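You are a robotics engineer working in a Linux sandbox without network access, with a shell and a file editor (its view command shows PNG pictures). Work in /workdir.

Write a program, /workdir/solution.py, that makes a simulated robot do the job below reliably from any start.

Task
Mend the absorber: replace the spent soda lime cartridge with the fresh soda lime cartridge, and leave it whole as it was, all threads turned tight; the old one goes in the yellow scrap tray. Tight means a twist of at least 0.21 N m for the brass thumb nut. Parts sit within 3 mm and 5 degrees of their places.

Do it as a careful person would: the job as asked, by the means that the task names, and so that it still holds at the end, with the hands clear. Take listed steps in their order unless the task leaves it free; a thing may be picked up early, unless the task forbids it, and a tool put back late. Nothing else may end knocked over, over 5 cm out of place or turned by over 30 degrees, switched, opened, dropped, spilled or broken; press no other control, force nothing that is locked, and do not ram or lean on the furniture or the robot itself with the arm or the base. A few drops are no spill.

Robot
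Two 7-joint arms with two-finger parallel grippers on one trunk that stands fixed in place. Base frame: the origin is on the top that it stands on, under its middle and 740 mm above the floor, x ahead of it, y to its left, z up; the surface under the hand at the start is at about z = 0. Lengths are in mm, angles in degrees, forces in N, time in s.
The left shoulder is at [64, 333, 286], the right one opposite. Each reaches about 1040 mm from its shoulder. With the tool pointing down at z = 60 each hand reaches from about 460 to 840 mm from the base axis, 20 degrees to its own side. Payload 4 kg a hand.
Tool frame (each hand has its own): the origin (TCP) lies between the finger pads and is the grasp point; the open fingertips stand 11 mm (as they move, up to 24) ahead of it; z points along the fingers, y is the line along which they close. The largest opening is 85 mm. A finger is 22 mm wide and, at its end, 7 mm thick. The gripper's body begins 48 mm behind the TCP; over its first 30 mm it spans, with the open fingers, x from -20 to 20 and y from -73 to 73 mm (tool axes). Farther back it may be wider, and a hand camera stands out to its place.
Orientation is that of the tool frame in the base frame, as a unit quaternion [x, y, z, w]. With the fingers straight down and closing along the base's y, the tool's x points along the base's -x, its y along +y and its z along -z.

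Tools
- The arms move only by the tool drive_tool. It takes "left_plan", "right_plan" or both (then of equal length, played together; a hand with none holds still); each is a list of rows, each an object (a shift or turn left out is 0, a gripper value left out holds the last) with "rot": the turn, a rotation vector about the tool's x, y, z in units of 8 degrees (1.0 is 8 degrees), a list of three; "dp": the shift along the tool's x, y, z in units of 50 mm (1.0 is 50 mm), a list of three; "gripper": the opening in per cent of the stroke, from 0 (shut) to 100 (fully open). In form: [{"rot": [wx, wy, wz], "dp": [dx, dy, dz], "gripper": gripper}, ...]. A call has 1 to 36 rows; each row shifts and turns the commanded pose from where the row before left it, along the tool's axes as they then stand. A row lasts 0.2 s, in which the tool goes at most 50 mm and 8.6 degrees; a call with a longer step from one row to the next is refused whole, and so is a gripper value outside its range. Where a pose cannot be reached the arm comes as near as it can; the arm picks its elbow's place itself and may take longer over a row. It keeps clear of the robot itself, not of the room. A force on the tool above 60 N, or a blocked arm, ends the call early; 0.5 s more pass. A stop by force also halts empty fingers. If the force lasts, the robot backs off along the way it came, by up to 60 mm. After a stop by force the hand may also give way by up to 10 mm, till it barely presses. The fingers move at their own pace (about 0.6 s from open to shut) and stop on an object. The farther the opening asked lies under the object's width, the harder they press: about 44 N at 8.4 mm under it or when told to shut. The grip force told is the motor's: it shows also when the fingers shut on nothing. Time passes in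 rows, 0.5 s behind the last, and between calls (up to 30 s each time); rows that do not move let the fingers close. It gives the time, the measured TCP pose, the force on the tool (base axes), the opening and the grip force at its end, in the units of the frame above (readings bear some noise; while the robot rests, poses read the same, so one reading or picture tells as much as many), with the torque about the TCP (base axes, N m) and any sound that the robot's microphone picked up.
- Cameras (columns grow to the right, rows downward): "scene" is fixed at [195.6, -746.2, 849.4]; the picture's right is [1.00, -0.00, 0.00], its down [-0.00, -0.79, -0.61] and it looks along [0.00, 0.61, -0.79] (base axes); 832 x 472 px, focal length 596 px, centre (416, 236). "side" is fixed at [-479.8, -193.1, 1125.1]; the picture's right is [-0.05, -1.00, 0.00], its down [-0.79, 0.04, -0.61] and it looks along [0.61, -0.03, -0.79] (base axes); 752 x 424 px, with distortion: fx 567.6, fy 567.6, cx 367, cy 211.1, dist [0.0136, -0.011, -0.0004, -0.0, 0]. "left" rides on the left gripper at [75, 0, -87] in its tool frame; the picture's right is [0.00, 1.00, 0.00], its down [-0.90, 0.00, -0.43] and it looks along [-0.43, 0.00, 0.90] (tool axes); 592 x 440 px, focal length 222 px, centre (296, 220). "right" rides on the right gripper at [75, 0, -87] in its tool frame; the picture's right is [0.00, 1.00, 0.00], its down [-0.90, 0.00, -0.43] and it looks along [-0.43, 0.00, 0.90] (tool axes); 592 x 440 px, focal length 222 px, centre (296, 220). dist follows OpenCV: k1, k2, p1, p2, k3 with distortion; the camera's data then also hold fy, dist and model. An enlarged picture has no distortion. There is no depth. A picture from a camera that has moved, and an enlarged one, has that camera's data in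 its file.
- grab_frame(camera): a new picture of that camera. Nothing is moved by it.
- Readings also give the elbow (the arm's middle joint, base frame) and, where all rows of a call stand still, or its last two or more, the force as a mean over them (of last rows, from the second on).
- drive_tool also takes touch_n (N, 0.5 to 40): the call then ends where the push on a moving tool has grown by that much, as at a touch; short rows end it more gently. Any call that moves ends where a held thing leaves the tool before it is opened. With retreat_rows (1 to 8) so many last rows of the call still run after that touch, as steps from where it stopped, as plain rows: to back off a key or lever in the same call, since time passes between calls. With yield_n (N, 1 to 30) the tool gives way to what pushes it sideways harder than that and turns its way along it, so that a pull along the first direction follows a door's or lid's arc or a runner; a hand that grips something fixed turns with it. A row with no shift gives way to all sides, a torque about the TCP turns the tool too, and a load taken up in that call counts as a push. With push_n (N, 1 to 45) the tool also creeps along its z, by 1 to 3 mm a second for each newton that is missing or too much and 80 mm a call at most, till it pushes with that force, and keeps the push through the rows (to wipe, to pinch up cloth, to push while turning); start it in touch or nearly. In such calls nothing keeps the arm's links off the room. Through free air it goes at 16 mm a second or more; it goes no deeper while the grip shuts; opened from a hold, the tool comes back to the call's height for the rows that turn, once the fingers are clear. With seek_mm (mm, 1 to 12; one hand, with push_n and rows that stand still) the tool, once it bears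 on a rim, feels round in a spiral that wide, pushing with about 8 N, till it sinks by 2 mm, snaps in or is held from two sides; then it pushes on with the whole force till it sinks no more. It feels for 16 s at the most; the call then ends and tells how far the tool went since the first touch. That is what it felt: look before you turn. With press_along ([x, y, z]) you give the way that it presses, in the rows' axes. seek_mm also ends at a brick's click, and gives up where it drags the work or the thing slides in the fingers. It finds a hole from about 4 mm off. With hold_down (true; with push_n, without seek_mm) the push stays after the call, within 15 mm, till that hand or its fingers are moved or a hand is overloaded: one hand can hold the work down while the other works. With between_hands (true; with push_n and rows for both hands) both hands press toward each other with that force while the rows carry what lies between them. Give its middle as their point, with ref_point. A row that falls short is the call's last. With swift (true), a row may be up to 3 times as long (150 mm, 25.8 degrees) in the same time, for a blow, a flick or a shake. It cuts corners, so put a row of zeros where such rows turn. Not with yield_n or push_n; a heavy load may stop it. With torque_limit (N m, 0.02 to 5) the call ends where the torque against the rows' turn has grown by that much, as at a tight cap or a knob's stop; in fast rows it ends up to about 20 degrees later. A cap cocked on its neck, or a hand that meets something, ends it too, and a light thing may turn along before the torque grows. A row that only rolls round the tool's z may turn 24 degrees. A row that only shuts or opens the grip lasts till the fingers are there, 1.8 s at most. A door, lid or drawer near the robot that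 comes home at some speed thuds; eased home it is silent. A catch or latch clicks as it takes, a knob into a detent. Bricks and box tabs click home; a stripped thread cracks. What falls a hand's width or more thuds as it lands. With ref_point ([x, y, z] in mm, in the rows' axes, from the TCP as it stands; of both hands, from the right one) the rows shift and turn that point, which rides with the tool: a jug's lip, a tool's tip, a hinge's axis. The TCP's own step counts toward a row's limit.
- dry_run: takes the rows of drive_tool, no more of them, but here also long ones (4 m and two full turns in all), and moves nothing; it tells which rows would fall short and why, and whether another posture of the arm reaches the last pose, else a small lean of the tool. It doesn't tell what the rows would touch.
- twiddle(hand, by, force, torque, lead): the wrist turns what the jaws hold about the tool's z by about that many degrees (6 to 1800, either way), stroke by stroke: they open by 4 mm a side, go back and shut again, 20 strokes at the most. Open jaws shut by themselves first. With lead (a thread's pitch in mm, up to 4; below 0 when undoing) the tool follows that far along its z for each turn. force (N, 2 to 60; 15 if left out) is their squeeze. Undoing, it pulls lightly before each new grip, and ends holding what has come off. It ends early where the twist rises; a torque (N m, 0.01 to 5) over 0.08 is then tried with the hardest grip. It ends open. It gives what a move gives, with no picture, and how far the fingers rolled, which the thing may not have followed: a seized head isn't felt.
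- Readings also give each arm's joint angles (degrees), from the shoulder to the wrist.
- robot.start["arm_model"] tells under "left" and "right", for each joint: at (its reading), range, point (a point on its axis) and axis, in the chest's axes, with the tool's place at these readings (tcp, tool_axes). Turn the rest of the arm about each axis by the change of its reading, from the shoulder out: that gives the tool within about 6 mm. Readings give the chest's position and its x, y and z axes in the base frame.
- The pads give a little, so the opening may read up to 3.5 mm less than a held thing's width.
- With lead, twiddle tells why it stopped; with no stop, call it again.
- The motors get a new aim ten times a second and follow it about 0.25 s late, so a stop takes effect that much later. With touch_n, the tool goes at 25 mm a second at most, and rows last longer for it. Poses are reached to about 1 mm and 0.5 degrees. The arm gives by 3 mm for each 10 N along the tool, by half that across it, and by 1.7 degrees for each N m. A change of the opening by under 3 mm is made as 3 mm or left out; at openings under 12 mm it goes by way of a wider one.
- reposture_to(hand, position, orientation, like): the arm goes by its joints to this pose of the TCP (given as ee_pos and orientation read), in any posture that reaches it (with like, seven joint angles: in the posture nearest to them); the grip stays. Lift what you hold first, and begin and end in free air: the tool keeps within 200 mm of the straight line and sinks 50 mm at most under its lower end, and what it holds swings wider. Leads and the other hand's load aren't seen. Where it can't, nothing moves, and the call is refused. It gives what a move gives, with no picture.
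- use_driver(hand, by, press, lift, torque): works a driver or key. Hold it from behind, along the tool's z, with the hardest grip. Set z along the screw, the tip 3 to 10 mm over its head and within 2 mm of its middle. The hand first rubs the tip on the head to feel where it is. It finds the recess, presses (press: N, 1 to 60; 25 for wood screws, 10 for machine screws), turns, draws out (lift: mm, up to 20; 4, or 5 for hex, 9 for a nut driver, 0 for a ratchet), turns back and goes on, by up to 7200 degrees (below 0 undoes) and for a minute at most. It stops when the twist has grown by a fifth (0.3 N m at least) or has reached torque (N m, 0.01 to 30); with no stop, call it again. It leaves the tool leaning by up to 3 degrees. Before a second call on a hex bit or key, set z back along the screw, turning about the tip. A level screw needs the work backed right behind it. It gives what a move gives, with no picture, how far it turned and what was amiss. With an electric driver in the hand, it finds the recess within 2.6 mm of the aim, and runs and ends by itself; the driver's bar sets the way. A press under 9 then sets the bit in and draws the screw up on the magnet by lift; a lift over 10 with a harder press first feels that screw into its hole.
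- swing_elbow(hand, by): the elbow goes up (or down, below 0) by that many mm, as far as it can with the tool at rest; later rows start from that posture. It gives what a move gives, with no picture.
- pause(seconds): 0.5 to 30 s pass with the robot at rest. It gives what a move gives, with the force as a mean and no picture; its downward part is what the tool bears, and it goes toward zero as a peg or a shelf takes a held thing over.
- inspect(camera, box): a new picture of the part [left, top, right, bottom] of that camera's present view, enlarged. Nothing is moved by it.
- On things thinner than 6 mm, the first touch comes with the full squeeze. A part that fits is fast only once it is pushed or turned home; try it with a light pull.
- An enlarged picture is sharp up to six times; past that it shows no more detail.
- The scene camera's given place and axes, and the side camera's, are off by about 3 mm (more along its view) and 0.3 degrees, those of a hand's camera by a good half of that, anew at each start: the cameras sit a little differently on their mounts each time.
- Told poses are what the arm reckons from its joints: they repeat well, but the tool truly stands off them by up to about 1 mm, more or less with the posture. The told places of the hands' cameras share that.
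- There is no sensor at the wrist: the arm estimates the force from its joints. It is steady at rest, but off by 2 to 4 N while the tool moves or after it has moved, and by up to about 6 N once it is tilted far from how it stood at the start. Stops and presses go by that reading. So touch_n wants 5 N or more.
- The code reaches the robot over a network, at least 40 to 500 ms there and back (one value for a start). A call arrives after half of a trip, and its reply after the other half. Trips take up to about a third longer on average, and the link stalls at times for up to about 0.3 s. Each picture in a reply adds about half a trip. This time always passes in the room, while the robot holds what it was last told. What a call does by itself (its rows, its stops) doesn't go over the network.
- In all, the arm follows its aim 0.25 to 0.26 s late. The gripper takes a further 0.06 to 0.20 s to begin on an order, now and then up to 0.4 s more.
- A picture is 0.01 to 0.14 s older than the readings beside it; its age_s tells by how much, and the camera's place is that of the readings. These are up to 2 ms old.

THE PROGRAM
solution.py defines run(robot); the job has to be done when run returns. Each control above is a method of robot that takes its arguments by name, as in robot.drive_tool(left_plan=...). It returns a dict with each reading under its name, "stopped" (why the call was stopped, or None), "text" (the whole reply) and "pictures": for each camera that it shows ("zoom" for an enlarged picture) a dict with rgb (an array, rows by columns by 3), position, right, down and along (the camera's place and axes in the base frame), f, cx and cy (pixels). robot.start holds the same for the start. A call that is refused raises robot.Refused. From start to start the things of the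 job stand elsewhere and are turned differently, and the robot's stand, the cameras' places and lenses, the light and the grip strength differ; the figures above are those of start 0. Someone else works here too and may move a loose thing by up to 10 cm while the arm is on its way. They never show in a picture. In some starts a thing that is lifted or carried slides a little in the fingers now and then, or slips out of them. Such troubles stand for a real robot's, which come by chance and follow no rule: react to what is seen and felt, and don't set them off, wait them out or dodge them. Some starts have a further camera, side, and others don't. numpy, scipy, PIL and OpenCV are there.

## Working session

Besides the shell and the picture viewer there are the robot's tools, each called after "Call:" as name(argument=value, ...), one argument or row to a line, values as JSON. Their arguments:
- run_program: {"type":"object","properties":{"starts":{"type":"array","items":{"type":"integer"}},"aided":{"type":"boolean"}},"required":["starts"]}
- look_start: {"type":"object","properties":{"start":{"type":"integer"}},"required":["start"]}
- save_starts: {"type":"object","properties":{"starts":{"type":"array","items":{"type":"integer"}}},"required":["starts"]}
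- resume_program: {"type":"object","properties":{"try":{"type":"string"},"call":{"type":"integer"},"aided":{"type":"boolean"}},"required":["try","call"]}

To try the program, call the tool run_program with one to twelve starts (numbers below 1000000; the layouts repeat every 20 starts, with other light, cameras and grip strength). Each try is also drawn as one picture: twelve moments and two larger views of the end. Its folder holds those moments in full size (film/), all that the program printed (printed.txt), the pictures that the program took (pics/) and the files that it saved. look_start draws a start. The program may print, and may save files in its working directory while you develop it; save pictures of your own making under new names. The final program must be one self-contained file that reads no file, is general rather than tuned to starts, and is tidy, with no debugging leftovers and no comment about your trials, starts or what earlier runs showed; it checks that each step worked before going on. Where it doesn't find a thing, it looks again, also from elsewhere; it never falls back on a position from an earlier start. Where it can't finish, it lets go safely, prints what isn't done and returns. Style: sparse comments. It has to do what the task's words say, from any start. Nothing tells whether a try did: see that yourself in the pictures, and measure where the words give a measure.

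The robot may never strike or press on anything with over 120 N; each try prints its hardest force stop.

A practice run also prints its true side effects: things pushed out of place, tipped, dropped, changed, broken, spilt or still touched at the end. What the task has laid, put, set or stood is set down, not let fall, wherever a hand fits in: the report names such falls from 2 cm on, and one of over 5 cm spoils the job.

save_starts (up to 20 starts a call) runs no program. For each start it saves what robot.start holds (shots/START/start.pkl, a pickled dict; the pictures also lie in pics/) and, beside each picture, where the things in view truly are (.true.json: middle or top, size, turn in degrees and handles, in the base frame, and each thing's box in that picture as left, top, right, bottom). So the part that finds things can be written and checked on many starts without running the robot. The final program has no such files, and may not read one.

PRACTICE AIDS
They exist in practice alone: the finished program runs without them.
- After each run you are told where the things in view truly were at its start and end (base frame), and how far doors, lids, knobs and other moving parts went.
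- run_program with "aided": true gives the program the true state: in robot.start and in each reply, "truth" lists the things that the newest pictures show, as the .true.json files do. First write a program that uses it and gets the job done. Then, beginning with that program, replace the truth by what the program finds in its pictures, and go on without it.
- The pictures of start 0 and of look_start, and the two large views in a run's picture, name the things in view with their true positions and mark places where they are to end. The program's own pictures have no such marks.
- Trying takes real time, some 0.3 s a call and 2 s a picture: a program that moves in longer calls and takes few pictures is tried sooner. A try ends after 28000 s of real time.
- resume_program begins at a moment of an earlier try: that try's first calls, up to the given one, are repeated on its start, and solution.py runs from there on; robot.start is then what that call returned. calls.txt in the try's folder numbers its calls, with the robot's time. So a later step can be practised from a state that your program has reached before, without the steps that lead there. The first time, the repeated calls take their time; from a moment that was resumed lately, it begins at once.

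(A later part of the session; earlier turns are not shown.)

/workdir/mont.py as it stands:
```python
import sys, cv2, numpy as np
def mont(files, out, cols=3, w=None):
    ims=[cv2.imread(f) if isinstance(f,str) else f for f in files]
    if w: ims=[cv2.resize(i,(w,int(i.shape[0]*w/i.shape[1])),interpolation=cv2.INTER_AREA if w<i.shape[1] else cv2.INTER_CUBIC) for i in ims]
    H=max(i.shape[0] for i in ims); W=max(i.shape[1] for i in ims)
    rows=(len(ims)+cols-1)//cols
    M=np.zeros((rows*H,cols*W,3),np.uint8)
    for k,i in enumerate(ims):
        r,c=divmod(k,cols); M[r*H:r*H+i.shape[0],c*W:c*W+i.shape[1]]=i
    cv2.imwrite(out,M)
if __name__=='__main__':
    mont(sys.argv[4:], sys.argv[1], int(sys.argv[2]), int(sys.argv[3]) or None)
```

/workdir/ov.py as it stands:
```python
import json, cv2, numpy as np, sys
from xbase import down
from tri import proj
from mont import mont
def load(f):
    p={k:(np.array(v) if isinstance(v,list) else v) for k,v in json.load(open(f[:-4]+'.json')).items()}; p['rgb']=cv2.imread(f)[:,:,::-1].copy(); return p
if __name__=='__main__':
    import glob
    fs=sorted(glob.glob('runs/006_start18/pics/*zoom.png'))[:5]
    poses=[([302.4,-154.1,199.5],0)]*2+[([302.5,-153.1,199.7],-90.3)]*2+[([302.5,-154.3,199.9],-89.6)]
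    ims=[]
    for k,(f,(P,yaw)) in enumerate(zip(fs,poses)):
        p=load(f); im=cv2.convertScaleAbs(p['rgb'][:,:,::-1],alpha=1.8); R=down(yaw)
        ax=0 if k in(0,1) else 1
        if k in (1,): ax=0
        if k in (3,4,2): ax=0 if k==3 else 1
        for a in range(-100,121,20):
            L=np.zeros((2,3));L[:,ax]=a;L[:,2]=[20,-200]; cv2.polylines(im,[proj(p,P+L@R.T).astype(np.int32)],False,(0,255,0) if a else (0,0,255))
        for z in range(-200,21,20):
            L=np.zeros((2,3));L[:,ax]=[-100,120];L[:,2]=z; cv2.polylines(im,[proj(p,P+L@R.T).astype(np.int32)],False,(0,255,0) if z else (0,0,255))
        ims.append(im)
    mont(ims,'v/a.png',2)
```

```bash
cd /workdir && sed -n 1,420p src/e_job.py
```

```text
# ---------------------------------------------------------------- the job

SEEN, GLIMPSED = 0.45, 0.3       # scores of a close and of a far sighting
GOOD_GAP, LEAST_GAP = 12.0, 3.0
TRAVEL_Z = 85.0                  # nothing passes lower over the table
LOOKOUT_Z = 330.0                # clears the leaflet wherever it stands
TILTS = (0, -12, 12, -24, 24, -34, 34)
STROKE = 200.0
LOOSE_GAP = 0.45                 # one nut run fully down alone would tip the lid
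TIGHT_TORQUES = (0.36,) * 6 + (0.32,) * 3 + (0.28,) * 3


class Place:
    """Where a part is to stand: on the 'table', in the 'tray' or in its 'seat' on the absorber."""

    def __init__(self, kind, foot, yaw=0.0, lead=0.0):
        self.kind, self.foot, self.yaw, self.lead = kind, foot, yaw, lead


class Job:
    def __init__(self, robot):
        self.link = Link(robot)
        self.arms = [Arm(self.link, side) for side in ('left', 'right')]
        self.scene = Camera(self.link, 'scene')
        self.main = self.arm = None
        self.surveys, self.blocked = [], []
        self.absorber = Thing('absorber', ABSORBER, period=360)
        self.leaflet = Thing('leaflet', SHEET, GREY, (110, 0), period=360)
        self.tray = Thing('scrap tray', TRAY, YELLOW, (48, 20), period=180)
        self.spent = Part('spent cartridge', SPENT, PURPLE, (10, 68), 52, 56, 47, 76, 20)
        self.fresh = Part('fresh cartridge', FRESH, GREY, (15, 68), 52, 56, 47, 76, 20)
        self.ring = Part('seal ring', RING, BLUE, (24.5, 12), 22.5, 56, 52, 72, 10)
        self.lid = Part('clamp lid', LID, GREY, (21, 12), 38.5, 24, 14, 44, 12, period=180)
        self.nuts = [Part('thumb nut', NUT, BRASS, (9, 15), 27, 27.3, 20, 44, 10) for _ in SIDES]
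        self.loose = [self.tray, self.spent, self.fresh, self.ring, self.lid] + self.nuts

    # Getting about

    def shapes(self, arm, without=()):
        """What the arm must keep clear of; the working arm will have made way."""
        other, = (a for a in self.arms if a is not arm)
        things = [t for t in [self.absorber, self.leaflet] + self.loose if t.foot is not None and t not in without]
        return BODY + other.shapes(other.rest if other is self.arm else other.pose) + [t.distance for t in things]

    def spheres(self, arm, opening):
        """The hand and what it holds."""
        if arm.load is None:
            return hand_spheres(opening)
        points = arm.load.foot + arm.load.model.edges[::len(arm.load.model.edges) // 50, 0] @ arm.load.axes.T
        return np.vstack([hand_spheres(arm.opening), np.c_[(points - arm.position) @ arm.axes, np.full(len(points), 3)]])

    def go(self, goal, opening=None, arm=None):
        """Takes the working arm to the pose by a clear way."""
        arm = arm or self.arm
        load = arm.load
        floor = 0 if apart(arm.position, goal) < 30 else TRAVEL_Z + (load.hold if load else 24)
        if self.leaflet.foot is None:
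            floor = min(goal[2], LOOKOUT_Z)
        spheres = self.spheres(arm, opening or arm.opening)
        legs = arm.route(arm.pose, goal, spheres, self.shapes(arm, [load]), floor)
        if legs is None:
            raise Setback('there is no clear way')
        origin, axes = arm.position, arm.axes
        try:
            arm.travel(legs, opening)
        finally:
            if load:
                moved = arm.axes @ axes.T
                load.foot, load.axes = arm.position + moved @ (load.foot - origin), moved @ load.axes

    def use(self, arm):
        """Makes this the working arm and puts the other to rest."""
        other, = (a for a in self.arms if a is not arm)
        if apart(other.position, other.rest) > 20:
            self.go(other.rest, arm=other)
        self.arm = arm

    def open_poses(self, point, heights, tilts=(0, -20, 20, -35, 35)):
        """Clear poses of the working arm over the point, at the first height and tilt that has any."""
        arm = self.arm
        for tilt in tilts:
            for z in heights:
                poses = arm.poses_at(at_height(point, z), arm.bearing(point) + np.arange(-120, 121, 20), tilt)
                poses = poses[arm.clearance(poses, hand_spheres(FULL_OPENING), self.shapes(arm)) > 15]
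                if len(poses):
                    return poses
        return np.zeros((0, 5))

    # Finding things

    def purple_places(self):
        """Rough places of the spent cartridge: from the first pictures, then with the arms out of the way."""
        def places(views):
            spots = [(*view.purple_spot(), view) for view in views]
            for pixel, area, view in sorted(spots, key=lambda spot: -spot[1]):
                if area > 10:
                    point = view.on_level(pixel, 62)
                    yield at_height(point, 0) + 20 * flat(heading(point - view.eye))

        yield from places([View(picture) for picture in self.link.robot.start['pictures'].values()])
        for arm in self.arms:
            self.use(arm)
            yield from places([self.scene.look()])
            for pose in self.open_poses(arm.shoulder + 450 * flat(-arm.outward / 2), [350])[::6]:
                self.go(pose)
                yield from places([arm.camera.look()])

    def find_absorber(self):
        absorber = self.absorber
        for rough in self.purple_places():
            arm = max(self.arms, key=lambda a: apart(a.shoulder, rough))
            if apart(arm.shoulder, rough) > 700 or rough[0] < 0:
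                continue
            self.use(arm)
            poses = self.open_poses(rough, [LOOKOUT_Z])
            for pose in poses[np.argsort(np.abs(arm.roll(poses)))][::5]:
                self.go(pose, FULL_OPENING)
                view = arm.camera.look()
                score, foot, axes = search([view], absorber, disc(rough, 60, 4), absorber.turns(4), 4)
                if score > SEEN:
                    absorber.foot, absorber.axes, absorber.model = foot, axes, ABSORBER_BODY
                    self.main = arm
                    self.note_table(arm.camera, view)
                    self.surveys.append(view)
                    self.seat_parts()
                    return
        raise Trouble('the absorber was not found')

    def note_table(self, camera, view):
        """Takes the table's colour, as this camera sees it, from round the absorber."""
        around = disc(self.absorber.foot, 260, 15)
        chroma = view.usual_chroma(around[self.absorber.distance(around) > 20])
        if camera.table is None:
            camera.table = chroma
        view.table = camera.table

    def seat(self, part):
        absorber = self.absorber
        if part in self.nuts:
            stud = absorber.foot + SIDES[self.nuts.index(part)] * STUD_OFFSET * absorber.axes[:, 0]
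            return Place('seat', at_height(stud, THREAD_Z), absorber.yaw, STUD_Z - THREAD_Z)
        z, lead = {self.ring: (RING_Z, 8), self.lid: (LID_Z, STUD_Z - LID_Z)}.get(part, (DECK_Z, 8))
        return Place('seat', at_height(absorber.foot, z), absorber.yaw, lead)

    def seat_parts(self):
        for part in [self.spent, self.ring, self.lid] + self.nuts:
            part.foot, part.axes = self.seat(part).foot, self.absorber.axes
        for nut in self.nuts:
            nut.foot[2] = NUT_Z

    def calibrate(self):
        """Views of the clamp from three sides give both its place and the camera's on its mount."""
        arm, absorber = self.main, self.absorber
        poses = self.open_poses(absorber.foot, [200, 240, 280], [0])
        views, mounts = [], []
        for pose in poses[[0, len(poses) // 2, -1]] if len(poses) else ():
            self.go(pose)
            self.surveys.append(arm.camera.look())
            views.append(arm.camera.look(at_height(absorber.foot, NUT_Z), 80))
            mounts.append(arm.axes)
        outlines = [ABSORBER_TOP.outline((view.eye - absorber.foot) @ absorber.axes) for view in views]

        def draw(p):
            axes = turn(p[2] * UP) @ absorber.axes
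            return [(view, absorber.foot + at_height(p, 0) - mount @ p[3:] + points @ axes.T, ways @ axes.T)
                    for view, mount, (points, ways) in zip(views, mounts, outlines)]

        p = fit(draw, (4, 4, 2, 3, 3, 3), (6, 4, 3, 2, 1, 0.7, 0.7)) if views else None
        if not views or min(view.agreement(points, ways, 1) for view, points, ways in draw(p)) < SEEN:
            raise Setback('the clamp was not seen from three sides')
        absorber.foot, absorber.axes = absorber.foot + at_height(p, 0), turn(p[2] * UP) @ absorber.axes
        arm.camera.shift = arm.camera.shift + p[3:]
        self.seat_parts()

    def find_leaflet(self):
        """The leaflet stands behind the valves; unseen, it is taken to stand as near as it can."""
        absorber, leaflet = self.absorber, self.leaflet
        slope = turn((SHEET_SLOPE, 0, 0))
        middles = absorber.foot + disc(np.array([0, 290, SHEET_MIDDLE_Z]), 230, 9) @ absorber.axes.T
        turns = [absorber.axes @ turn(yaw * UP) @ slope for yaw in range(-36, 37, 3)]
        score, foot, axes = search(self.surveys, leaflet, middles, turns, 9)
        if score < GLIMPSED:
            foot, axes = absorber.foot + absorber.axes @ (0, 215, SHEET_MIDDLE_Z), absorber.axes @ slope
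        leaflet.foot, leaflet.axes, leaflet.model = foot, axes, SHEET_STAND

    def ground(self, points, thing):
        """The points let down to where the thing could stand: the table, the deck or the tray's floor."""
        points = points * (1, 1, 0)
        points[self.absorber.distance(points + (DECK_Z - 1) * UP) < 0, 2] = DECK_Z
        if self.tray.foot is not None and thing is not self.tray:
            points[self.tray.distance(points + 10 * UP) < 0, 2] = TRAY_FLOOR_Z
        fixed = [TRUNK, self.leaflet] + [t for t in self.nuts if t is not thing]
        return points[np.min([t.distance(points + 8 * UP) for t in fixed], 0) > 10]

    def spot(self, thing, views):
        """Searches whole pictures for the thing."""
        step = 5 if thing is self.tray else 3
        feet = self.ground(disc(self.absorber.foot, 520, step), thing)
        score, foot, axes = search(views, thing, feet, thing.turns(), step)
        if score > (GLIMPSED if len(views) > 1 else SEEN):
            thing.foot, thing.axes = foot, axes
            return True
        return False

    def look_past_load(self, *window):
        view, load = self.arm.camera.look(*window), self.arm.load
        if load:
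            middles = load.foot + np.outer((0.25, 0.75), load.model.height * load.axes[:, 2])
            view.screens = np.vstack([view.screens, np.c_[middles, np.full(2, load.model.radius + 3)]])
        return view

    def sight(self, thing):
        """A close look for the thing near its last place."""
        model = thing.model
        view = self.look_past_load(thing.foot + 0.7 * model.height * UP, model.radius + 22)
        on_absorber = thing.foot[2] > DECK_Z - 5
        feet = disc(thing.foot, 6 if on_absorber else 30, 2)
        score, foot, axes = search([view], thing, feet, thing.turns(), 2, rise=3 * on_absorber)
        if score > SEEN:
            thing.foot, thing.axes = foot, axes
        return score > SEEN

    def hunt(self, thing):
        """Looks for a thing from above its last place, then from all round the absorber."""
        if not self.arm.load:
            self.use(self.main)
        arm, views = self.arm, []
        last = self.absorber.foot if thing.foot is None else thing.foot
        around = [self.absorber.foot + 170 * flat(self.absorber.yaw + angle) for angle in (180, 270, 0)]
        for point in [last] + around:
            poses = self.open_poses(point, [200, 260, 320])
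            for pose in poses[np.argsort(np.abs(arm.roll(poses) - arm.roll(arm.pose)))][::8]:
                try:
                    self.go(pose, None if arm.load else FULL_OPENING)
                except Setback:
                    continue
                views.append(self.look_past_load())
                if self.spot(thing, views[-1:]) or (len(views) > 1 and self.spot(thing, views[-3:])):
                    return
        view = self.scene.look(self.absorber.foot, 350)
        self.note_table(self.scene, view)
        if view.table is None or not self.spot(thing, [view]):
            raise Trouble(f'the {thing.name} was not found')

    def survey(self):
        self.attempt(self.find_absorber)
        self.attempt(self.calibrate)
        self.find_leaflet()
        other, = (a for a in self.arms if a is not self.main)
        self.note_table(other.camera, other.camera.start)
        for thing in (self.tray, self.fresh):
            if not self.spot(thing, self.surveys):
                self.hunt(thing)

    # Choosing grips and places

    def grips(self, arm, part, foot, yaws, tilt):
        """Poses that hold the part standing at foot, and the least gap on the way down to each."""
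        beneath = [t for t in self.loose if t.foot is not None and t.foot[2] < foot[2] - 3
                   and apart(t.foot, foot) < t.model.radius]
        shapes, spheres = self.shapes(arm, beneath + [part]), hand_spheres(part.spread)
        poses = arm.poses_at(foot + (part.hold + abs(tilt) / 12 * (part.hold < 40)) * UP, yaws, tilt)
        top = STUD_Z + 12 if apart(foot, self.absorber.foot) < STUD_OFFSET + 6 else TRAVEL_Z
        gaps = [arm.clearance(raised(poses, by), spheres, shapes) for by in (0, 20, 45, top - foot[2])]
        return poses, np.min(gaps, 0)

    def plan(self, part, source, target):
        """The (gap, arm, pose to take, pose to put) that best brings the part from source to target."""
        best = -np.inf, OUT_OF_REACH, None, None, None
        upright = 'seat' in (source.kind, target.kind) and part not in (self.spent, self.fresh)
        steps = np.arange(0, 360, part.period or 15)
        for arm in self.arms if target.kind != 'seat' and part not in self.nuts else [self.main]:
            for tilt in (0,) if upright else TILTS:
                takes, take_gaps = self.grips(arm, part, source.foot, source.yaw + steps, tilt)
                puts, put_gaps = self.grips(arm, part, target.foot, target.yaw + steps, tilt)
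                gaps = np.minimum(np.minimum(take_gaps[:, None], put_gaps), 25)
                first, second = arm.roll(takes)[:, None], arm.roll(puts)
                rolling = np.abs(first - arm.roll(arm.pose)) + np.abs(second - first) + np.abs(first) + np.abs(second)
                worth = (gaps + np.minimum(take_gaps[:, None] + put_gaps, 60) / 5
                         - rolling / 80 - abs(tilt) / 6 - 8 * (arm is not self.main))
                i, j = np.unravel_index(worth.argmax(), worth.shape)
                if worth[i, j] > best[0]:
                    best = worth[i, j], gaps[i, j], arm, takes[i], puts[j]
        return best[1:]

    def free_places(self, part, near):
        """Bare places on the table that the main arm can reach, the handiest first."""
        arm, shapes = self.main, self.shapes(self.main, [part])
        spots = disc(self.absorber.foot, 420, 18)
        spots = spots[(np.abs(apart(spots, arm.shoulder) - 490) < 230) & (self.leaflet.distance(spots) > 30)]
        footprint = spots[:, None] + disc(np.zeros(3), part.model.radius + 15, 12)
        spots = spots[np.any([view.tinted(footprint, (0, 0)) for view in self.surveys], 0).mean(1) > 0.97]
        if not len(spots):
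            return []
        reach = np.max([arm.clearance(np.c_[spots + part.hold * UP, arm.bearing(spots) + roll, 0 * spots[:, 0]],
                                      hand_spheres(part.spread), shapes) for roll in range(-150, 151, 60)], 0)
        rim, options = part.model.tops[::3, 0], []
        bulk = np.vstack([rim, rim * (1, 1, 0), rim[::3] * (0.4, 0.4, 0)])
        shapes += arm.shapes(arm.rest)[:1] + [rod(foot, foot + UP, 30) for foot in self.blocked]
        for axes in part.turns(45):
            room = np.min([shape(spots[:, None] + bulk @ (self.absorber.axes @ axes).T).min(1) for shape in shapes], 0)
            stretch = np.maximum(np.abs(apart(spots, arm.shoulder) - 470) - 110, 0)
            worth = np.minimum(room, 45) + np.minimum(reach, 25) - 0.1 * apart(spots, near) - 0.15 * stretch
            options += [(worth[i], Place('table', spots[i], heading(self.absorber.axes @ axes[:, 0])))
                        for i in np.flatnonzero((room > 14) & (reach > LEAST_GAP))]
        chosen = []
        for _, place in sorted(options, key=lambda option: -option[0]):
            if len(chosen) < 30 and all(apart(place.foot, p.foot) > 30 or place.yaw != p.yaw for p in chosen):
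                chosen.append(place)
        return chosen

    def next_move(self, part, target):
        """The place to bring the part to next, and the plan; by way of the table where no grip serves both ends."""
        seated = part.foot[2] > DECK_Z - 5 and apart(part.foot, self.absorber.foot) < STUD_OFFSET + 6
        source = Place('seat' if seated else 'table', part.foot, part.yaw)
        best = (target, *self.plan(part, source, target)) if target else (None, OUT_OF_REACH)
        for place in self.free_places(part, (part.foot + target.foot) / 2 if target else part.foot):
            if best[1] >= GOOD_GAP:
                break
            gap, *first = self.plan(part, source, place)
            if gap > best[1] + 4:
                gap = min(gap, self.plan(part, place, target or self.seat(part))[0])
                best = (place, gap, *first) if gap > best[1] + 4 else best
        if best[1] < LEAST_GAP:
            raise Trouble(f'there is no room to handle the {part.name}')
        return best[0], *best[2:]

    # Handling

    def straddle(self, part, pose):
        """Lowers the open fingers round the part, looking before and after. Returns their pose."""
        arm = self.arm
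        hover = part.model.height - part.hold + 42
        self.go(raised(pose, hover), part.spread)
        for stage in ('above', 'around'):
            foot, yaw = part.foot, part.yaw
            if not self.sight(part):
                raise Setback(f'the {part.name} is not where it was')
            turned = wrap(part.yaw - yaw, part.period) if part.period else 0
            pose = pose + np.r_[part.foot - foot, turned, 0]
            if apart(part.foot, foot) > (12 if stage == 'above' else 5) or abs(turned) > 10:
                raise Setback(f'the {part.name} has moved')
            if stage == 'above':
                arm.slide(raised(pose, hover - 8))
                if arm.slide(pose, 5, touch_n=9):
                    raise Setback('the fingers met something')
            arm.settle(pose, 0.7)
        return pose

    def take(self, part, pose):
        arm = self.arm
        if part in self.nuts and part.foot[2] > NUT_Z - 5:
            self.unscrew(part)
        else:
            self.straddle(part, pose)
            arm.grip(part.squeeze)
        if not arm.holds(part):
            raise Setback(f'the fingers missed the {part.name}')
        arm.load, start = part, arm.position
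        lift = STUD_Z + 10 - part.foot[2] if part.foot[2] > DECK_Z - 5 else 25
        stopped = arm.slide(raised(arm.pose, min(lift, 40)), 5, touch_n=35)
        if lift > 40 and not stopped:
            stopped = arm.slide(raised(arm.pose, lift - 40))
        part.foot = part.foot + arm.position - start
        if stopped or not arm.holds(part):
            raise Setback(f'the {part.name} did not come up')

    def aim_load(self, place):
        """Looks at how the load sits in the fingers. Returns the pose that stands it upright at the place."""
        arm, part = self.arm, self.arm.load
        view = arm.camera.look(part.foot + 0.6 * part.model.height * UP, part.model.radius + 14)
        hinge, ahead = arm.axes[:, 1], flat(arm.pose[3])
        feet = np.array([part.foot + x * ahead + z * UP for x in range(-10, 11, 2) for z in range(-16, 7, 2)])
        level = [turn((part.yaw + by) * UP) for by in (range(-12, 13, 3) if part.period else [0])]
        leaning = [turn(by * hinge) @ axes for by in range(-24, 25, 4) for axes in level]
        best = refine([view], part, part.foot, part.axes, 2, rise=0.2)
        if length(best[1] - part.foot) > 2 or best[0] < SEEN:
            best = search([view], part, feet, level, 2, rise=2)
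        askew = search([view], part, feet, leaning, 2, rise=2, hinge=hinge)
        score, foot, axes = askew if askew[0] > best[0] + 0.08 else best
        if not arm.holds(part):
            raise Setback(f'the {part.name} slipped out')
        if score > GLIMPSED:
            part.foot, part.axes = foot, axes
        up = arm.axes.T @ part.axes[:, 2]
        pose = arm.pose
        pose[4] = np.degrees(np.arctan2(up[0], -up[2]))
        if part.period and place.kind == 'seat':
            pose[3] += wrap(place.yaw - part.yaw, part.period)
        pose[:3] = place.foot - tool_axes(pose) @ arm.axes.T @ (part.foot - arm.position)
        return pose

    def lower(self, pose, lead):
        """Lowers the load toward the pose, slowly over the last lead mm. Returns how far above it stopped."""
        arm = self.arm
        if arm.pose[2] > pose[2] + lead + 6 and arm.slide(raised(pose, lead + 4), 5, touch_n=9):
            return arm.position[2] - pose[2]
        arm.settle(raised(pose, lead + 4), 0.4 if lead else 2)
        for _ in range(2):
            touched = arm.slide(raised(pose, -5), 1.3, touch_n=6)
            if not touched or arm.position[2] < pose[2] + 1.5:
                break
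        if not touched:
            raise Setback('nothing bears the part')
        return arm.position[2] - pose[2]

    def put(self, place, pose):
        arm, part = self.arm, self.arm.load
        hover = {'table': 25, 'tray': 45, 'seat': STUD_Z + 12 - place.foot[2]}[place.kind]
        self.go(raised(pose, hover))
        if place.kind == 'tray':
            if not self.sight(self.tray):
                self.hunt(self.tray)
                raise Setback('the tray has moved')
            place = Place('tray', at_height(self.tray.foot, TRAY_FLOOR_Z))
        pose = self.aim_load(place)
        offset = part.foot - arm.position
        arm.slide(raised(pose, hover))
```

```bash
cd /workdir && sed -n 421,900p src/e_job.py; cat src/z_debug.py; cat build.sh
```

```text
        high, tolerance = self.lower(pose, place.lead), 2 if place.kind == 'seat' and part not in self.nuts else 4
        if place.kind == 'seat':
            down = (-arm.axes[2]).tolist()
            if high < place.lead - 2.5 and part not in self.nuts:
                arm.play([{}] * 5, push_n=part.push, press_along=down)
            if arm.position[2] - pose[2] > tolerance:
                arm.play([{}] * 2, push_n=part.push, press_along=down, seek_mm=4)
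        part.foot = arm.position + offset
        if arm.position[2] - pose[2] > tolerance or not arm.holds(part):
            self.blocked += [place.foot] * (place.kind == 'table')
            raise Setback(f'the {part.name} does not go down')
        arm.grip(part.spread)
        arm.load = None
        part.foot, part.axes = place.foot.copy(), turn(part.yaw * UP)
        arm.slide(raised(arm.pose, part.model.height - part.hold + 42), 10)
        if not self.sight(part) or (place.kind == 'seat' and length(part.foot - place.foot) > tolerance + 1):
            raise Setback(f'the {part.name} is not where it was put')

    def recover(self, part):
        """After a setback: clears the hand from the work and finds the part again."""
        arm = self.arm
        if arm.load and not arm.holds(arm.load):
            arm.load = None
        if arm.load is None:
            arm.grip(part.spread)
        start = arm.position
        clear_z = (STUD_Z + 12 if apart(start, self.absorber.foot) < 90 else 40) + part.hold
        arm.slide(raised(arm.pose, max(clear_z - start[2], 0)), 5, touch_n=30)
        if arm.load:
            part.foot = part.foot + arm.position - start
        elif not self.sight(part):
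            self.hunt(part)

    def bring(self, part, target=None):
        """Brings the part to target(), or with none to a free place on the table."""
        for count in range(8):
            try:
                goal = target() if target else None
                if self.arm.load:
                    place, pose = self.put_plan(goal if count % 2 else None)
                else:
                    place, arm, grip, pose = self.next_move(part, goal)
                    self.use(arm)
                    self.take(part, grip)
                self.put(place, pose)
                if goal is None or place is goal:
                    return
            except Setback as setback:
                print(f'{part.name}: {setback}')
                self.attempt(self.recover, part)
        raise Trouble(f'the {part.name} could not be brought to its place')

    def put_plan(self, goal=None):
        """A place and a pose to set down what the working arm holds: the goal if it can be, else the table."""
        arm, part = self.arm, self.arm.load
        for place in ([goal] if goal else []) + self.free_places(part, arm.position):
            yaws = arm.pose[3] + place.yaw - part.yaw + np.arange(0, 360, part.period or 15)
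            poses, gaps = self.grips(arm, part, place.foot, yaws, arm.pose[4])
            if gaps.max() > GOOD_GAP:
                rolling = np.abs(arm.roll(poses) - arm.roll(arm.pose))
                return place, poses[np.argmax(np.minimum(gaps, 25) - rolling / 80)]
        raise Trouble(f'there is no room to set the {part.name} down')

    @staticmethod
    def attempt(step, *arguments):
        for _ in range(3):
            try:
                return step(*arguments)
            except Setback as setback:
                reason = setback
                print(reason)
        raise Trouble(reason)

    # The nuts

    def straddle_nut(self, nut):
        """Sets the fingers round a nut on its stud. Returns their pose and how far they may roll either way."""
        arm = self.arm
        yaws = arm.bearing(nut.foot) + np.arange(-150, 151, 10)
        poses, gaps = self.grips(arm, nut, nut.foot, yaws, 0)
        for half in range(int(STROKE / 20), 2, -1):
            middles = [i for i in range(half, len(yaws) - half) if gaps[i - half:i + half + 1].min() > GOOD_GAP]
            if middles:
                pose = self.straddle(nut, poses[min(middles, key=lambda i: abs(arm.roll(poses[i])))])
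                return pose, 10.0 * half
        raise Trouble('there is no room to turn a thumb nut')

    def swing_back(self, nut, pose):
        """Opens the fingers a little and rolls them to the pose."""
        arm = self.arm
        by = pose[3] - arm.pose[3]
        rows = [arm.grip_row(nut.width + 10)] + (arm.roll_rows(by) if abs(by) > 1 else [])
        if arm.play(rows + arm.rows_through(pose[None])):
            raise Setback('the fingers met something')

    def stroke(self, nut, by):
        """Grips the nut and turns it, following its thread."""
        arm = self.arm
        if arm.play([arm.grip_row(nut.squeeze)] + arm.roll_rows(by, by / 360 * PITCH), tied=True) or not arm.holds(nut):
            raise Setback('the fingers lost the nut')
        nut.foot = at_height(nut.foot, min(nut.foot[2] + by / 360 * PITCH, THREAD_Z))

    def unscrew(self, nut):
        """Turns the nut until a light pull lifts it; ends holding it."""
        arm = self.arm
        pose, half = self.straddle_nut(nut)
        pose[3] -= half
        rise, free_z = 2 * half / 360 * PITCH, THREAD_Z + nut.hold
        for _ in range(int(14 * PITCH / rise)):
            self.swing_back(nut, pose)
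            self.stroke(nut, 2 * half)
            pose[2] = min(pose[2] + rise, free_z + 0.5)
            if pose[2] > free_z + 0.3:
                if not arm.slide(raised(arm.pose, 6), 1.5, touch_n=10) and arm.holds(nut):
                    nut.foot = arm.position - nut.hold * UP
                    return
                arm.slide(pose_of(pose, arm.pose[3]), tied=True)
        raise Setback('the nut does not come off')

    def leave_nut(self, nut, z):
        """Lifts the hand off the nut and checks that it stands at about that height."""
        arm = self.arm
        arm.grip(nut.spread)
        arm.slide(raised(arm.pose, 30), 10)
        stud = self.seat(nut).foot
        feet = np.array([at_height(stud, height) for height in np.arange(NUT_Z - 3, STUD_Z + 2)])
        view = arm.camera.look(at_height(stud, z + 10), 35)
        score, nut.foot, _ = search([view], nut, feet, nut.turns(), 1, rise=1)
        if score < SEEN or abs(nut.foot[2] - z) > 2.8:
            raise Setback('the nut has not gone down its stud')

    def run_down(self, nut):
        """Starts a nut on its stud and turns it down to just above the lid."""
        pose, half = self.straddle_nut(nut)
        pose[2:4] = THREAD_Z + nut.hold, pose[3] + half
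        left = (THREAD_Z - NUT_Z - LOOSE_GAP) / PITCH * 360
        while left > 1:
            by = min(2 * half, left)
            self.swing_back(nut, pose)
            self.stroke(nut, -by)
            pose[2] -= by / 360 * PITCH
            left -= by
        self.leave_nut(nut, NUT_Z + LOOSE_GAP + 0.5)

    def start_nut(self, nut):
        for _ in range(3):
            self.bring(nut, lambda: self.seat(nut))
            try:
                return self.run_down(nut)
            except Setback as setback:
                print(f'{nut.name}: {setback}')
                self.attempt(self.recover, nut)
                self.bring(nut)
        raise Trouble('a thumb nut does not run down its stud')

    def tighten(self, nut):
        """Turns a nut, one stroke to a call, until the wrist has twice felt it tight."""
        arm = self.arm
        try:
            pose, half = self.straddle_nut(nut)
            pose[2:4] = NUT_Z + nut.hold, pose[3] + half
            felt = 0
            for torque in TIGHT_TORQUES:
                self.swing_back(nut, pose)
                reply = self.link.call('twiddle', hand=arm.side, by=min(2 * half, 160), lead=PITCH, force=20, torque=torque)
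                arm.anchor()
                felt = felt + 1 if 'rose to the torque' in reply['text'] else 0
                if felt == 2:
                    return self.leave_nut(nut, NUT_Z)
            raise Setback('the nut does not get tight')
        except Setback:
            self.recover(nut)
            raise

    def withdraw(self):
        """Sets down whatever is held and lifts the hand clear."""
        arm = self.arm
        if arm is None:
            return
        if arm.load and arm.holds(arm.load):
            self.put(*self.put_plan())
        arm.load = None
        arm.grip(max(arm.opening, 40))
        arm.slide(raised(arm.pose, 40), 5, touch_n=20)
        poses = self.open_poses(arm.position, [300, 260, 220])
        if len(poses):
            self.go(poses[np.abs(arm.roll(poses) - arm.roll(arm.pose)).argmin()])

    def steps(self):
        first, second = self.nuts

        def seat(part):
            return lambda: self.bring(part, lambda: self.seat(part))

        def tray():
            return Place('tray', at_height(self.tray.foot, TRAY_FLOOR_Z))

        return [('find the absorber, the tray and the fresh cartridge', self.survey),
                ('take off the first nut', lambda: self.bring(first)),
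                ('take off the second nut', lambda: self.bring(second)),
                ('take off the lid', lambda: self.bring(self.lid)),
                ('take off the seal ring', lambda: self.bring(self.ring)),
                ('put the spent cartridge in the tray', lambda: self.bring(self.spent, tray)),
                ('seat the fresh cartridge', seat(self.fresh)),
                ('put the seal ring back', seat(self.ring)),
                ('put the lid back', seat(self.lid)),
                ('run the first nut down', lambda: self.start_nut(first)),
                ('run the second nut down', lambda: self.start_nut(second)),
                ('tighten the second nut', lambda: self.attempt(self.tighten, second)),
                ('tighten the first nut', lambda: self.attempt(self.tighten, first)),
                ('check the second nut', lambda: self.attempt(self.tighten, second))]


def run(robot):
    job = Job(robot)
    steps = job.steps()
    try:
        while steps:
            steps[0][1]()
            print('done:', steps.pop(0)[0])
    except (Trouble, Setback) as trouble:
        print(f'Stopped: {trouble}. Not done:', '; '.join(name for name, _ in steps))
    try:
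        job.withdraw()
    except (Trouble, Setback) as trouble:
        print(f'The hand could not be drawn well clear: {trouble}')


# ---- DEBUG
import pickle as _pk, time as _tm, traceback as _tb
np.set_printoptions(suppress=True, precision=1, linewidth=250, floatmode='fixed')
_log = open('log.txt', 'w'); _S = dict(n=0, pic=0, truth=[], job=None, k=0)
def _L(*a): print(*a, file=_log, flush=True)
_call = Link.call
def _dcall(self, name, **k):
    r = _call(self, name, **k); _S['n'] += 1
    if r.get('truth'): _S['truth'] = r['truth']
    side = 'right' if 'right_plan' in k or k.get('hand') == 'right' or k.get('camera') == 'right' else 'left'
    rows = k.get(side + '_plan'); g = [round(x['gripper'] * .85) for x in rows or [] if 'gripper' in x]
    opts = {a: (round(b, 2) if isinstance(b, float) else b) for a, b in k.items() if a not in ('left_plan', 'right_plan', 'box', 'hand')}
    job = _S['job']
    if name == 'inspect': _L(f"#{_S['n']} inspect {k['camera']}"); return r
    arm = [a for a in job.arms if a.side == side][0]
    _L(f"#{_S['n']} t{r['t']:.0f} {name[:5]} {side[0]} n{len(rows or [])} g{g} {opts or ''} -> {arm.pose} w{arm.opening:.1f} F{arm.read('wrist_force')} Mz{arm.read('moment')[2]:.2f} q3 {arm.read('joint angles')[2]:.0f}", (r['stopped'] or '')[:70])
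    if name == 'twiddle' or 'push_n' in k or 'sound' in r['text']: _L('   NOTE', ' | '.join(l[:150] for l in r['text'].split('\n') if not l.startswith(('t:', 'left_', 'right_', 'chest', 'hardest', 'stops so', 'truth'))))
    return r
Link.call = _dcall
_NAMES = {'thumb nut': 'brass thumb nut', 'clamp lid': 'clamp lid', 'seal ring': 'seal ring', 'spent cartridge': 'spent soda lime cartridge', 'fresh cartridge': 'fresh soda lime cartridge', 'scrap tray': 'scrap tray', 'leaflet': 'leaflet', 'absorber': 'clamp lid'}
_search = search
def search(views, thing, feet, turns, step, **f):
    t0 = _tm.process_time(); r = _search(views, thing, feet, turns, step, **f); _S['k'] += 1
    ts = [t for t in _S['truth'] if t['name'] == _NAMES[thing.name] and 'centre' in t]; tr = ''
    if ts:
        t = min(ts, key=lambda t: apart(t['centre'], r[1])); tr = f"true {t['centre'][:2]} z{t['foot_top_z'][0]} yaw{t['yaw']} tilt{t['tilt']}"
    _L(f"   S{_S['k']} {thing.name} v{len(views)} score {r[0]:.2f} {r[1]} yaw{heading(r[2][:, 0]):.1f} lean{np.degrees(np.arccos(min(r[2][2, 2], 1))):.1f} cpu{_tm.process_time() - t0:.1f} {tr}")
    _pk.dump(dict(pics=[v.raw for v in views] if len(views) == 1 else [v.tag for v in views], shifts=[v.shift for v in views], table=views[0].table, screens=[v.screens for v in views], name=thing.name, feet=np.float32(feet) if len(feet) < 3000 else None,
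                  turns=turns, step=step, f=f, r=r, truth=_S['truth']), open(f"s{_S['k']:03d}.pkl", 'wb'))
    return r
_refine = refine
def refine(views, thing, foot, axes, step, **f):
    r = _refine(views, thing, foot, axes, step, **f)
    if f.get('rise') == 0.2: _L(f'   H0 {r[0]:.2f} off', (r[1] - foot) @ _S['job'].arm.axes)
    return r
_vinit = View.__init__
def _dv(self, picture, shift=0.0, *a):
    _vinit(self, picture, shift, *a); self.shift = shift; self.tag = _S['n']
    self.raw = dict(picture); self.raw['rgb'] = cv2.imencode('.png', picture['rgb'])[1]
View.__init__ = _dv
def _wrap(name):
    f = getattr(Job, name)
    def g(self, *a, **k):
        _S['job'] = self
        _L(f'> {name}', *[x.name if isinstance(x, Thing) else f'{x.kind}{x.foot}' if isinstance(x, Place) else x for x in a if not callable(x)])
        try: r = f(self, *a, **k)
        except Setback as e: _L(f'! {name}: {e}'); raise
        if name == 'calibrate': _L('  cal', self.absorber.foot, self.absorber.yaw, self.main.camera.shift, self.main.camera.table * 100)
        if name in ('aim_load', 'lower'): _L('  =', r)
        return r
    setattr(Job, name, g)
for _n in 'find_absorber calibrate hunt take put aim_load lower recover run_down tighten unscrew withdraw'.split(): _wrap(_n)
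_run = run
def run(robot):
    try: _run(robot)
    except Exception as e: _L(_tb.format_exc()); print('CRASH', repr(e))
    finally: _L('END'); print('cpu', round(_tm.process_time()))
_print = print
def print(*a, **k):
    if 'file' in k: return _print(*a, **k)
    _print('PRINT', *a, file=_log, flush=True)
    if a and a[0] != 'done:': _print(*a)
#!/bin/bash
cd /workdir
cat src/a_head.py src/b_model.py src/c_vision.py src/d_arm.py src/e_job.py > solution.py
[ "$1" = debug ] && cat src/z_debug.py >> solution.py
python3 -c "import ast;ast.parse(open('solution.py').read())" && wc -l solution.py
```

```bash
cd /workdir && ls runs | tail -12; cat runs/011_start20/printed.txt; grep -n -E '^(>|!|PRINT|   S)' runs/011_start20/log.txt | cut -c1-200 | tail -40; cat fake.py; cat fall.sh; cat sv.py
```

```text
009_start11
009_start14
010_start11
010_start14
010_start17
010_start5
011_start11
011_start17
011_start20
011_start27
011_start33
011_start5
Stopped: there is no room to handle the clamp lid. Not done: take off the lid; take off the seal ring; put the spent cartridge in the tray; seat the fresh cartridge; put the seal ring back; put the lid back; run the first nut down; run the second nut down; tighten the second nut; tighten the first nut; check the second nut
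cpu 10
1:> find_absorber
7:   S1 absorber v1 score 0.84 [ 208.0 -189.3    0.0] yaw-45.1 lean0.0 cpu0.7 true [207.0, -189.0] z102.0 yaw-45.0 tilt0
8:> calibrate
24:   S2 leaflet v4 score 0.66 [419.0  -5.3 132.5] yaw-48.2 lean60.0 cpu1.3 true [429.0, 8.0] z0.0 yaw-48.0 tilt0
25:   S3 scrap tray v4 score 0.83 [ 411.9 -335.5    0.0] yaw124.9 lean0.0 cpu1.5 true [413.0, -337.0] z0.0 yaw-57.0 tilt0
26:   S4 fresh cartridge v4 score 0.78 [158.7  27.2   0.0] yaw0.0 lean0.0 cpu1.7 true [159.0, 26.0] z0.0 yaw-154.0 tilt0
27:PRINT done: find the absorber, the tray and the fresh cartridge
28:> take thumb nut [ 168.7 -151.2  141.0  -74.9    0.0]
29:> unscrew thumb nut
33:   S5 thumb nut v1 score 0.82 [ 168.7 -150.8  113.5] yaw0.0 lean0.0 cpu0.1 true [169.0, -151.0] z114.0 yaw-45.0 tilt0
38:   S6 thumb nut v1 score 0.77 [ 168.7 -151.0  113.7] yaw0.0 lean0.0 cpu0.1 true [169.0, -151.0] z114.0 yaw-45.0 tilt0
65:> put table[ 80.9 -99.4   0.0] [  80.9  -99.4   27.0 -104.9    0.0]
69:> aim_load table[ 80.9 -99.4   0.0]
72:   S7 thumb nut v1 score 0.83 [  80.7 -100.1   26.5] yaw-127.9 lean2.5 cpu0.2 true [81.0, -99.0] z26.0 yaw69.0 tilt0
75:> lower [  80.7 -101.0   27.0 -104.7    0.2] 0.0
82:   S8 thumb nut v1 score 0.86 [  80.1 -101.1    0.0] yaw0.0 lean0.0 cpu0.1 true [80.0, -101.0] z0.0 yaw69.0 tilt0
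83:PRINT done: take off the first nut
84:> take thumb nut [ 245.2 -227.5  141.0  -74.9    0.0]
85:> unscrew thumb nut
88:   S9 thumb nut v1 score 0.83 [ 244.9 -227.4  113.5] yaw0.0 lean0.0 cpu0.1 true [245.0, -227.0] z114.0 yaw-45.0 tilt0
93:   S10 thumb nut v1 score 0.74 [ 245.1 -227.3  113.7] yaw0.0 lean0.0 cpu0.2 true [245.0, -227.0] z114.0 yaw-45.0 tilt0
120:> put table[ 188.9 -333.4    0.0] [ 188.9 -333.4   27.0  -44.9    0.0]
122:> aim_load table[ 188.9 -333.4    0.0]
125:   S11 thumb nut v1 score 0.82 [ 187.2 -332.3   24.5] yaw-73.0 lean0.0 cpu0.2 true [188.0, -332.0] z26.0 yaw102.0 tilt1
126:   S12 thumb nut v1 score 0.83 [ 188.2 -333.3   25.8] yaw-73.0 lean1.9 cpu0.1 true [188.0, -332.0] z26.0 yaw102.0 tilt1
129:> lower [ 190.6 -334.3   26.2  -44.8    0.0] 0.0
136:   S13 thumb nut v1 score 0.87 [ 190.5 -334.4    0.0] yaw0.0 lean0.0 cpu0.1 true [191.0, -334.0] z0.0 yaw102.0 tilt0
137:PRINT done: take off the second nut
138:PRINT Stopped: there is no room to handle the clamp lid. Not done: take off the lid; take off the seal ring; put the spent cartridge in the tray; seat the fresh cartridge; put the seal ring back; 
139:> withdraw
145:PRINT cpu 10
"""Kinematic stand-in: true vision, exact moves, min-norm IK."""
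import pickle, json, glob, sys, time, traceback, numpy as np
src=''.join(open(f'src/{n}.py').read() for n in 'a_head b_model c_vision d_arm e_job'.split())
open('v/_sol.py','w').write(src); sys.path.insert(0,'v')
import _sol as S
from _sol import *
np.set_printoptions(suppress=True, precision=0, linewidth=200)
def truth(i):
    T={}
    for f in glob.glob(f'shots/{i}/pics/*.true.json'):
        for t in json.load(open(f))['things']:
            if t['name']=='leaflet' and t['yaw']>0: continue
            T[t['name']]=t
    return T
class Kin:
    def __init__(s,start,side):
        M=start['arm_model'][side]; c=np.array(start['chest position'])
        s.P=np.array(M['point'])+c; s.AX=np.array(M['axis']); s.Q0=np.array(M['at'],float); s.TCP=np.array(M['tcp'])+c; s.R0=np.array(M['tool_axes']).T
        s.q=s.Q0.copy(); s.x,s.R=s.fk(s.q)[2:]; s.w=85.; s.held=None; s.lim=np.array(M['range'],float)
    def fk(s,q):
        R=np.eye(3); t=np.zeros(3); ps=[];ax=[]
        for p,a,d in zip(s.P,s.AX,q-s.Q0):
            ps.append(R@p+t); ax.append(R@a); T=turn(a*d); t=t+R@(p-T@p); R=R@T
        return np.array(ps),np.array(ax),R@s.TCP+t,R@s.R0
    def ik(s):
        for it in range(3):
            p,a,x,R=s.fk(s.q); J=np.vstack([np.cross(a,x-p).T/1000,a.T])
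            e=np.r_[(s.x-x)/1000,Rotation.from_matrix(s.R@R.T).as_rotvec()]
            s.q=s.q+np.degrees(J.T@np.linalg.solve(J@J.T+1e-6*np.eye(6),e))
        s.J=J; s.pts=p
    def swing(s,by):
        s.ik(); z0=s.pts[3][2]
        for _ in range(60):
            n=np.linalg.svd(s.J)[2][-1]; z=s.pts[3][2]; d=s.fk(s.q+0.1*n)[0][3][2]-z
            s.q=s.q+2*n*np.sign(d*by); s.ik()
            if abs(s.pts[3][2]-z0)>=abs(by) or (s.pts[3][2]-z)*np.sign(by)<0.02: break
class Fake:
    class Refused(Exception): pass
    def __init__(s,i):
        s.start=pickle.load(open(f'shots/{i}/start.pkl','rb')); s.T=truth(i); s.k={a:Kin(s.start,a) for a in ('left','right')}; s.t=0; s.calls=0; s.pics=0; s.swings=0
        s.worst=(1e9,''); s.job=None; s.step=''; s.qmax=np.zeros(7); s.turned={}
        for k in s.k.values(): k.ik()
    def reply(s,stopped=None,text=''):
        s.calls+=1; s.t+=0.4; r=dict(t=s.t,stopped=stopped,text=text)
        for a,k in s.k.items():
            r.update({a+'_ee_pos':k.x.copy(),a+'_orientation':Rotation.from_matrix(k.R).as_quat(),a+'_gripper_width':k.w,a+'_grip_force':30 if k.held else 0,a+'_joint angles':k.q.copy(),a+'_elbow':k.pts[3],a+'_wrist_force':np.zeros(3),a+'_moment':np.zeros(3)})
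        return r
    def check(s,a,k):
        p=k.pts; t=np.linspace(0,1,8)[:,None]; pts=np.vstack([p[2]+t*(p[3]-p[2]),p[3]+t*(p[5]-p[3]),p[5]+0.6*t*(k.x-p[5])])
        o=s.k['left' if a=='right' else 'right'].pts; ox=s.k['left' if a=='right' else 'right'].x
        sh=dict(mast=BODY[1],head=BODY[2],up=rod(o[1],o[3],48),fore=rod(o[3],o[5],48),hand=rod(o[5],ox,48),base=rod(o[0]*(1,1,0),o[1],48))
        for n,f in sh.items():
            g=f(pts).min()-46
            if g<s.worst[0]: s.worst=(round(g),n,a,s.step[:18])
        s.qmax=np.maximum(s.qmax,abs(k.q))
    def drive_tool(s,left_plan=None,right_plan=None,touch_n=None,push_n=None,seek_mm=None,press_along=None,torque_limit=None):
        a='left' if left_plan else 'right'; k=s.k[a]; rows=left_plan or right_plan; assert 1<=len(rows)<=36
        s.t+=0.5
        for r in rows:
            dp=np.array(r.get('dp',[0,0,0]))*50; rot=np.array(r.get('rot',[0,0,0]))*8
            assert length(dp)<=50.01 and (length(rot)<=8.6 or (abs(rot[:2]).max()==0 and length(rot)<=24)),r
            s.t+=max(0.2,length(dp)/25 if touch_n else 0)
            x=k.x+k.R@dp
            if k.held:
                h=k.held; foot=x+h.off; R=k.R@turn(rot); onstud=h in s.job.nuts and min(apart(foot,s.job.seat(n).foot) for n in s.job.nuts)<3
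                if onstud:
                    s.turned[h]=s.turned.get(h,0)-rot[2]
                    if s.turned[h]<2350 and dp[2]<-1 and touch_n: return s.reply('touch')
                floor=THREAD_Z if onstud else s.job.seat(h).foot[2] if apart(foot,s.C)<3 else 4 if s.job.tray.distance(at_height(foot,10))<0 else 0
                if touch_n and dp[2]>0 and foot[2]<floor: k.x=x+(floor-foot[2])*UP; s.true[h]=k.x+h.off; k.ik(); return s.reply('touch')
                s.true[h]=foot.copy(); s.yaw[h]=s.yaw[h]+heading(R[:,1])-heading(k.R[:,1])
            k.x=x; k.R=k.R@turn(rot); k.ik(); s.check(a,k)
            if 'gripper' in r:
                assert 0<=r['gripper']<=100
                k.w=r['gripper']*0.85; k.held=None; s.t+=0.5*(len(r)==1)
                for p in s.job.loose[1:]:
                    if length(s.true[p]+p.hold*UP-k.x)<6 and k.w<p.width: k.w=p.width-1; k.held=p; p.off=s.true[p]-k.x
        return s.reply()
    def swing_elbow(s,hand,by): s.k[hand].swing(by); s.t+=2; s.swings+=1; return s.reply()
    def twiddle(s,hand,by,lead,force,torque):
        k=s.k[hand]; k.w=41; s.t+=12
        for n in s.job.nuts:
            if apart(s.true[n],k.x)<3: s.true[n][2]=NUT_Z
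        k.R=k.R@turn(60*UP); k.ik(); return s.reply(None,'rose to the torque')
    def inspect(s,camera,box):
        s.pics+=1; s.t+=0.3; r=s.reply(); r['pictures']={'zoom':s.start['pictures'][camera]}; return r
def go(i,verbose=False):
    rb=Fake(i); job=rb.job=Job(rb); T=rb.T; C=rb.C=at_height(T['clamp lid']['centre'],0); yaw=T['clamp lid']['yaw']; A=turn(yaw*UP)
    rb.true={job.absorber:C,job.tray:at_height(T['yellow scrap tray']['top'],0),job.fresh:at_height(T['fresh soda lime cartridge']['centre'],0),job.spent:C+30*UP,job.ring:C+90*UP,job.lid:C+102*UP,
      job.nuts[0]:C-54*A[:,0]+114*UP,job.nuts[1]:C+54*A[:,0]+114*UP,job.leaflet:np.array(T['leaflet']['centre'])}
    rb.yaw={t:yaw for t in rb.true}; rb.yaw[job.tray]=T['yellow scrap tray']['yaw']; rb.yaw[job.leaflet]=T['leaflet']['yaw']
    def fsearch(views,thing,feet,turns,step,**k):
        ok=apart(feet,rb.true[thing]).min()<3*step
        return (0.9 if ok else 0), rb.true[thing].copy(), turn(rb.yaw[thing]*UP)@(turn((60,0,0)) if thing is job.leaflet else np.eye(3))
    S.search=fsearch; S.refine=lambda v,t,f,a,s,**k:(0.9,f,a); S.fit=lambda d,s,r:np.zeros(len(s)); View.agreement=lambda *a:1; View.tinted=lambda s,p,t:np.ones(p.shape[:-1]); View.usual_chroma=lambda *a:np.zeros(2)
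    log=[]; put=Job.put
    def lput(self,place,pose):
        log.append(f'{self.arm.load.name[:4]}{self.arm.side[0].upper()}>{place.kind[:2]}'+(str((place.foot-C)@A)[1:-4].replace('.','') if place.kind=='table' else '')+(f't{pose[4]:.0f}' if abs(pose[4])>1 else '')); put(self,place,pose)
    job.put=lput.__get__(job)
    sn=Job.straddle_nut
    def lsn(self,n): r=sn(self,n); log.append(f'h{r[1]:.0f}'); return r
    job.straddle_nut=lsn.__get__(job)
    t0=time.process_time(); res='ok'
    try:
        for name,step in job.steps():
            rb.step=name; step()
            if verbose: print(name,round(rb.t))
        job.withdraw()
    except (Trouble,Setback) as e: res=f'FAIL {name}: {e}'
    except Exception: res='EXC'; traceback.print_exc()
    print(i,res,'t',round(rb.t),'cpu',round(time.process_time()-t0),'calls',rb.calls,'pics',rb.pics,'sw',rb.swings,'worst',rb.worst,'q',rb.qmax[[1,2,3,5,6]]); print('   ',' '.join(' '.join(log).split()),flush=True)
    return job
if __name__=='__main__':
    for i in map(int,sys.argv[1:]): go(i)
#!/bin/bash
cd /workdir
(timeout 560 python3 fake.py 0 1 2 3 4 5 6 7 8 9 > v/f1.txt 2>&1 &) ; sleep 2; timeout 560 python3 fake.py 10 11 12 13 14 15 16 17 18 19 > v/f2.txt 2>&1; while pgrep -f fake.py >/dev/null; do sleep 1; done; cat v/f1.txt v/f2.txt | uniq -c | sed 's/^ *1 //; s/thumL>se h100 thumL>se h100//; s/h100 //g; s/seal.>se clam.>se//'
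"""Shows saved searches: python3 sv.py cols RUN:k ..."""
import pickle, sys, glob, json, time, numpy as np
src=''.join(open(f'src/{n}.py').read() for n in 'a_head b_model c_vision d_arm e_job'.split())
exec(src)
from mont import mont
from ov import load
np.set_printoptions(suppress=True, precision=2, linewidth=200)
class Rb: pass
rb=Rb(); rb.start=pickle.load(open('shots/0/start.pkl','rb')); J=Job(rb)
TH={t.name:t for t in J.loose+[J.absorber,J.leaflet]}
def get(run,k):
    d=pickle.load(open(f'runs/{run}/s{k:03d}.pkl','rb')); pics=[]
    for p in d['pics']:
        if isinstance(p,dict): p=dict(p); p['rgb']=cv2.imdecode(p['rgb'],1)
        else: p=pic(run,p)
        pics.append(p)
    d['pics']=pics; d['views']=[View(p,s,d['table']) for p,s in zip(pics,d['shifts'])]; d['thing']=TH[d['name']]
    for v,sc in zip(d['views'],d.get('screens',[])): v.screens=sc
    return d
def pic(run,call):
    calls=[l.split() for l in open(f'runs/{run}/calls.txt')]; ins=[int(c[0]) for c in calls if c[3]=='inspect']
    return load(sorted(glob.glob(f'runs/{run}/pics/*zoom.png'))[ins.index(call)])
def draw(p,v,pts=None,col=(0,255,0),im=None):
    if im is None: im=cv2.convertScaleAbs(p['rgb'][:,:,::-1],alpha=1.25)
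    for q in v.project(pts) if pts is not None else []:
        if abs(q).max()<5000: cv2.circle(im,tuple(((q+0.5)*16-8).astype(int)),14,col,-1,cv2.LINE_AA,4)
    return im
def show(d,r=None,label=''):
    sc,foot,axes=r or d['r']; ims=[]
    for p,v in zip(d['pics'],d['views']):
        pts,_=d['thing'].model.outline((v.eye-foot)@axes); im=draw(p,v,foot+pts[::2]@axes.T)
        cv2.putText(im,f"{label} {d['name']} {sc:.2f}",(5,20),0,0.6,(0,0,255),2); ims.append(cv2.resize(im,(592,440)))
    return ims
if __name__=='__main__':
    ims=[]
    for a in sys.argv[2:]:
        run,ks=a.split(':')
        for k in ks.split(','): ims+=show(get(run,int(k)),label=k)
    mont(ims,'v/a.png',int(sys.argv[1]))
```

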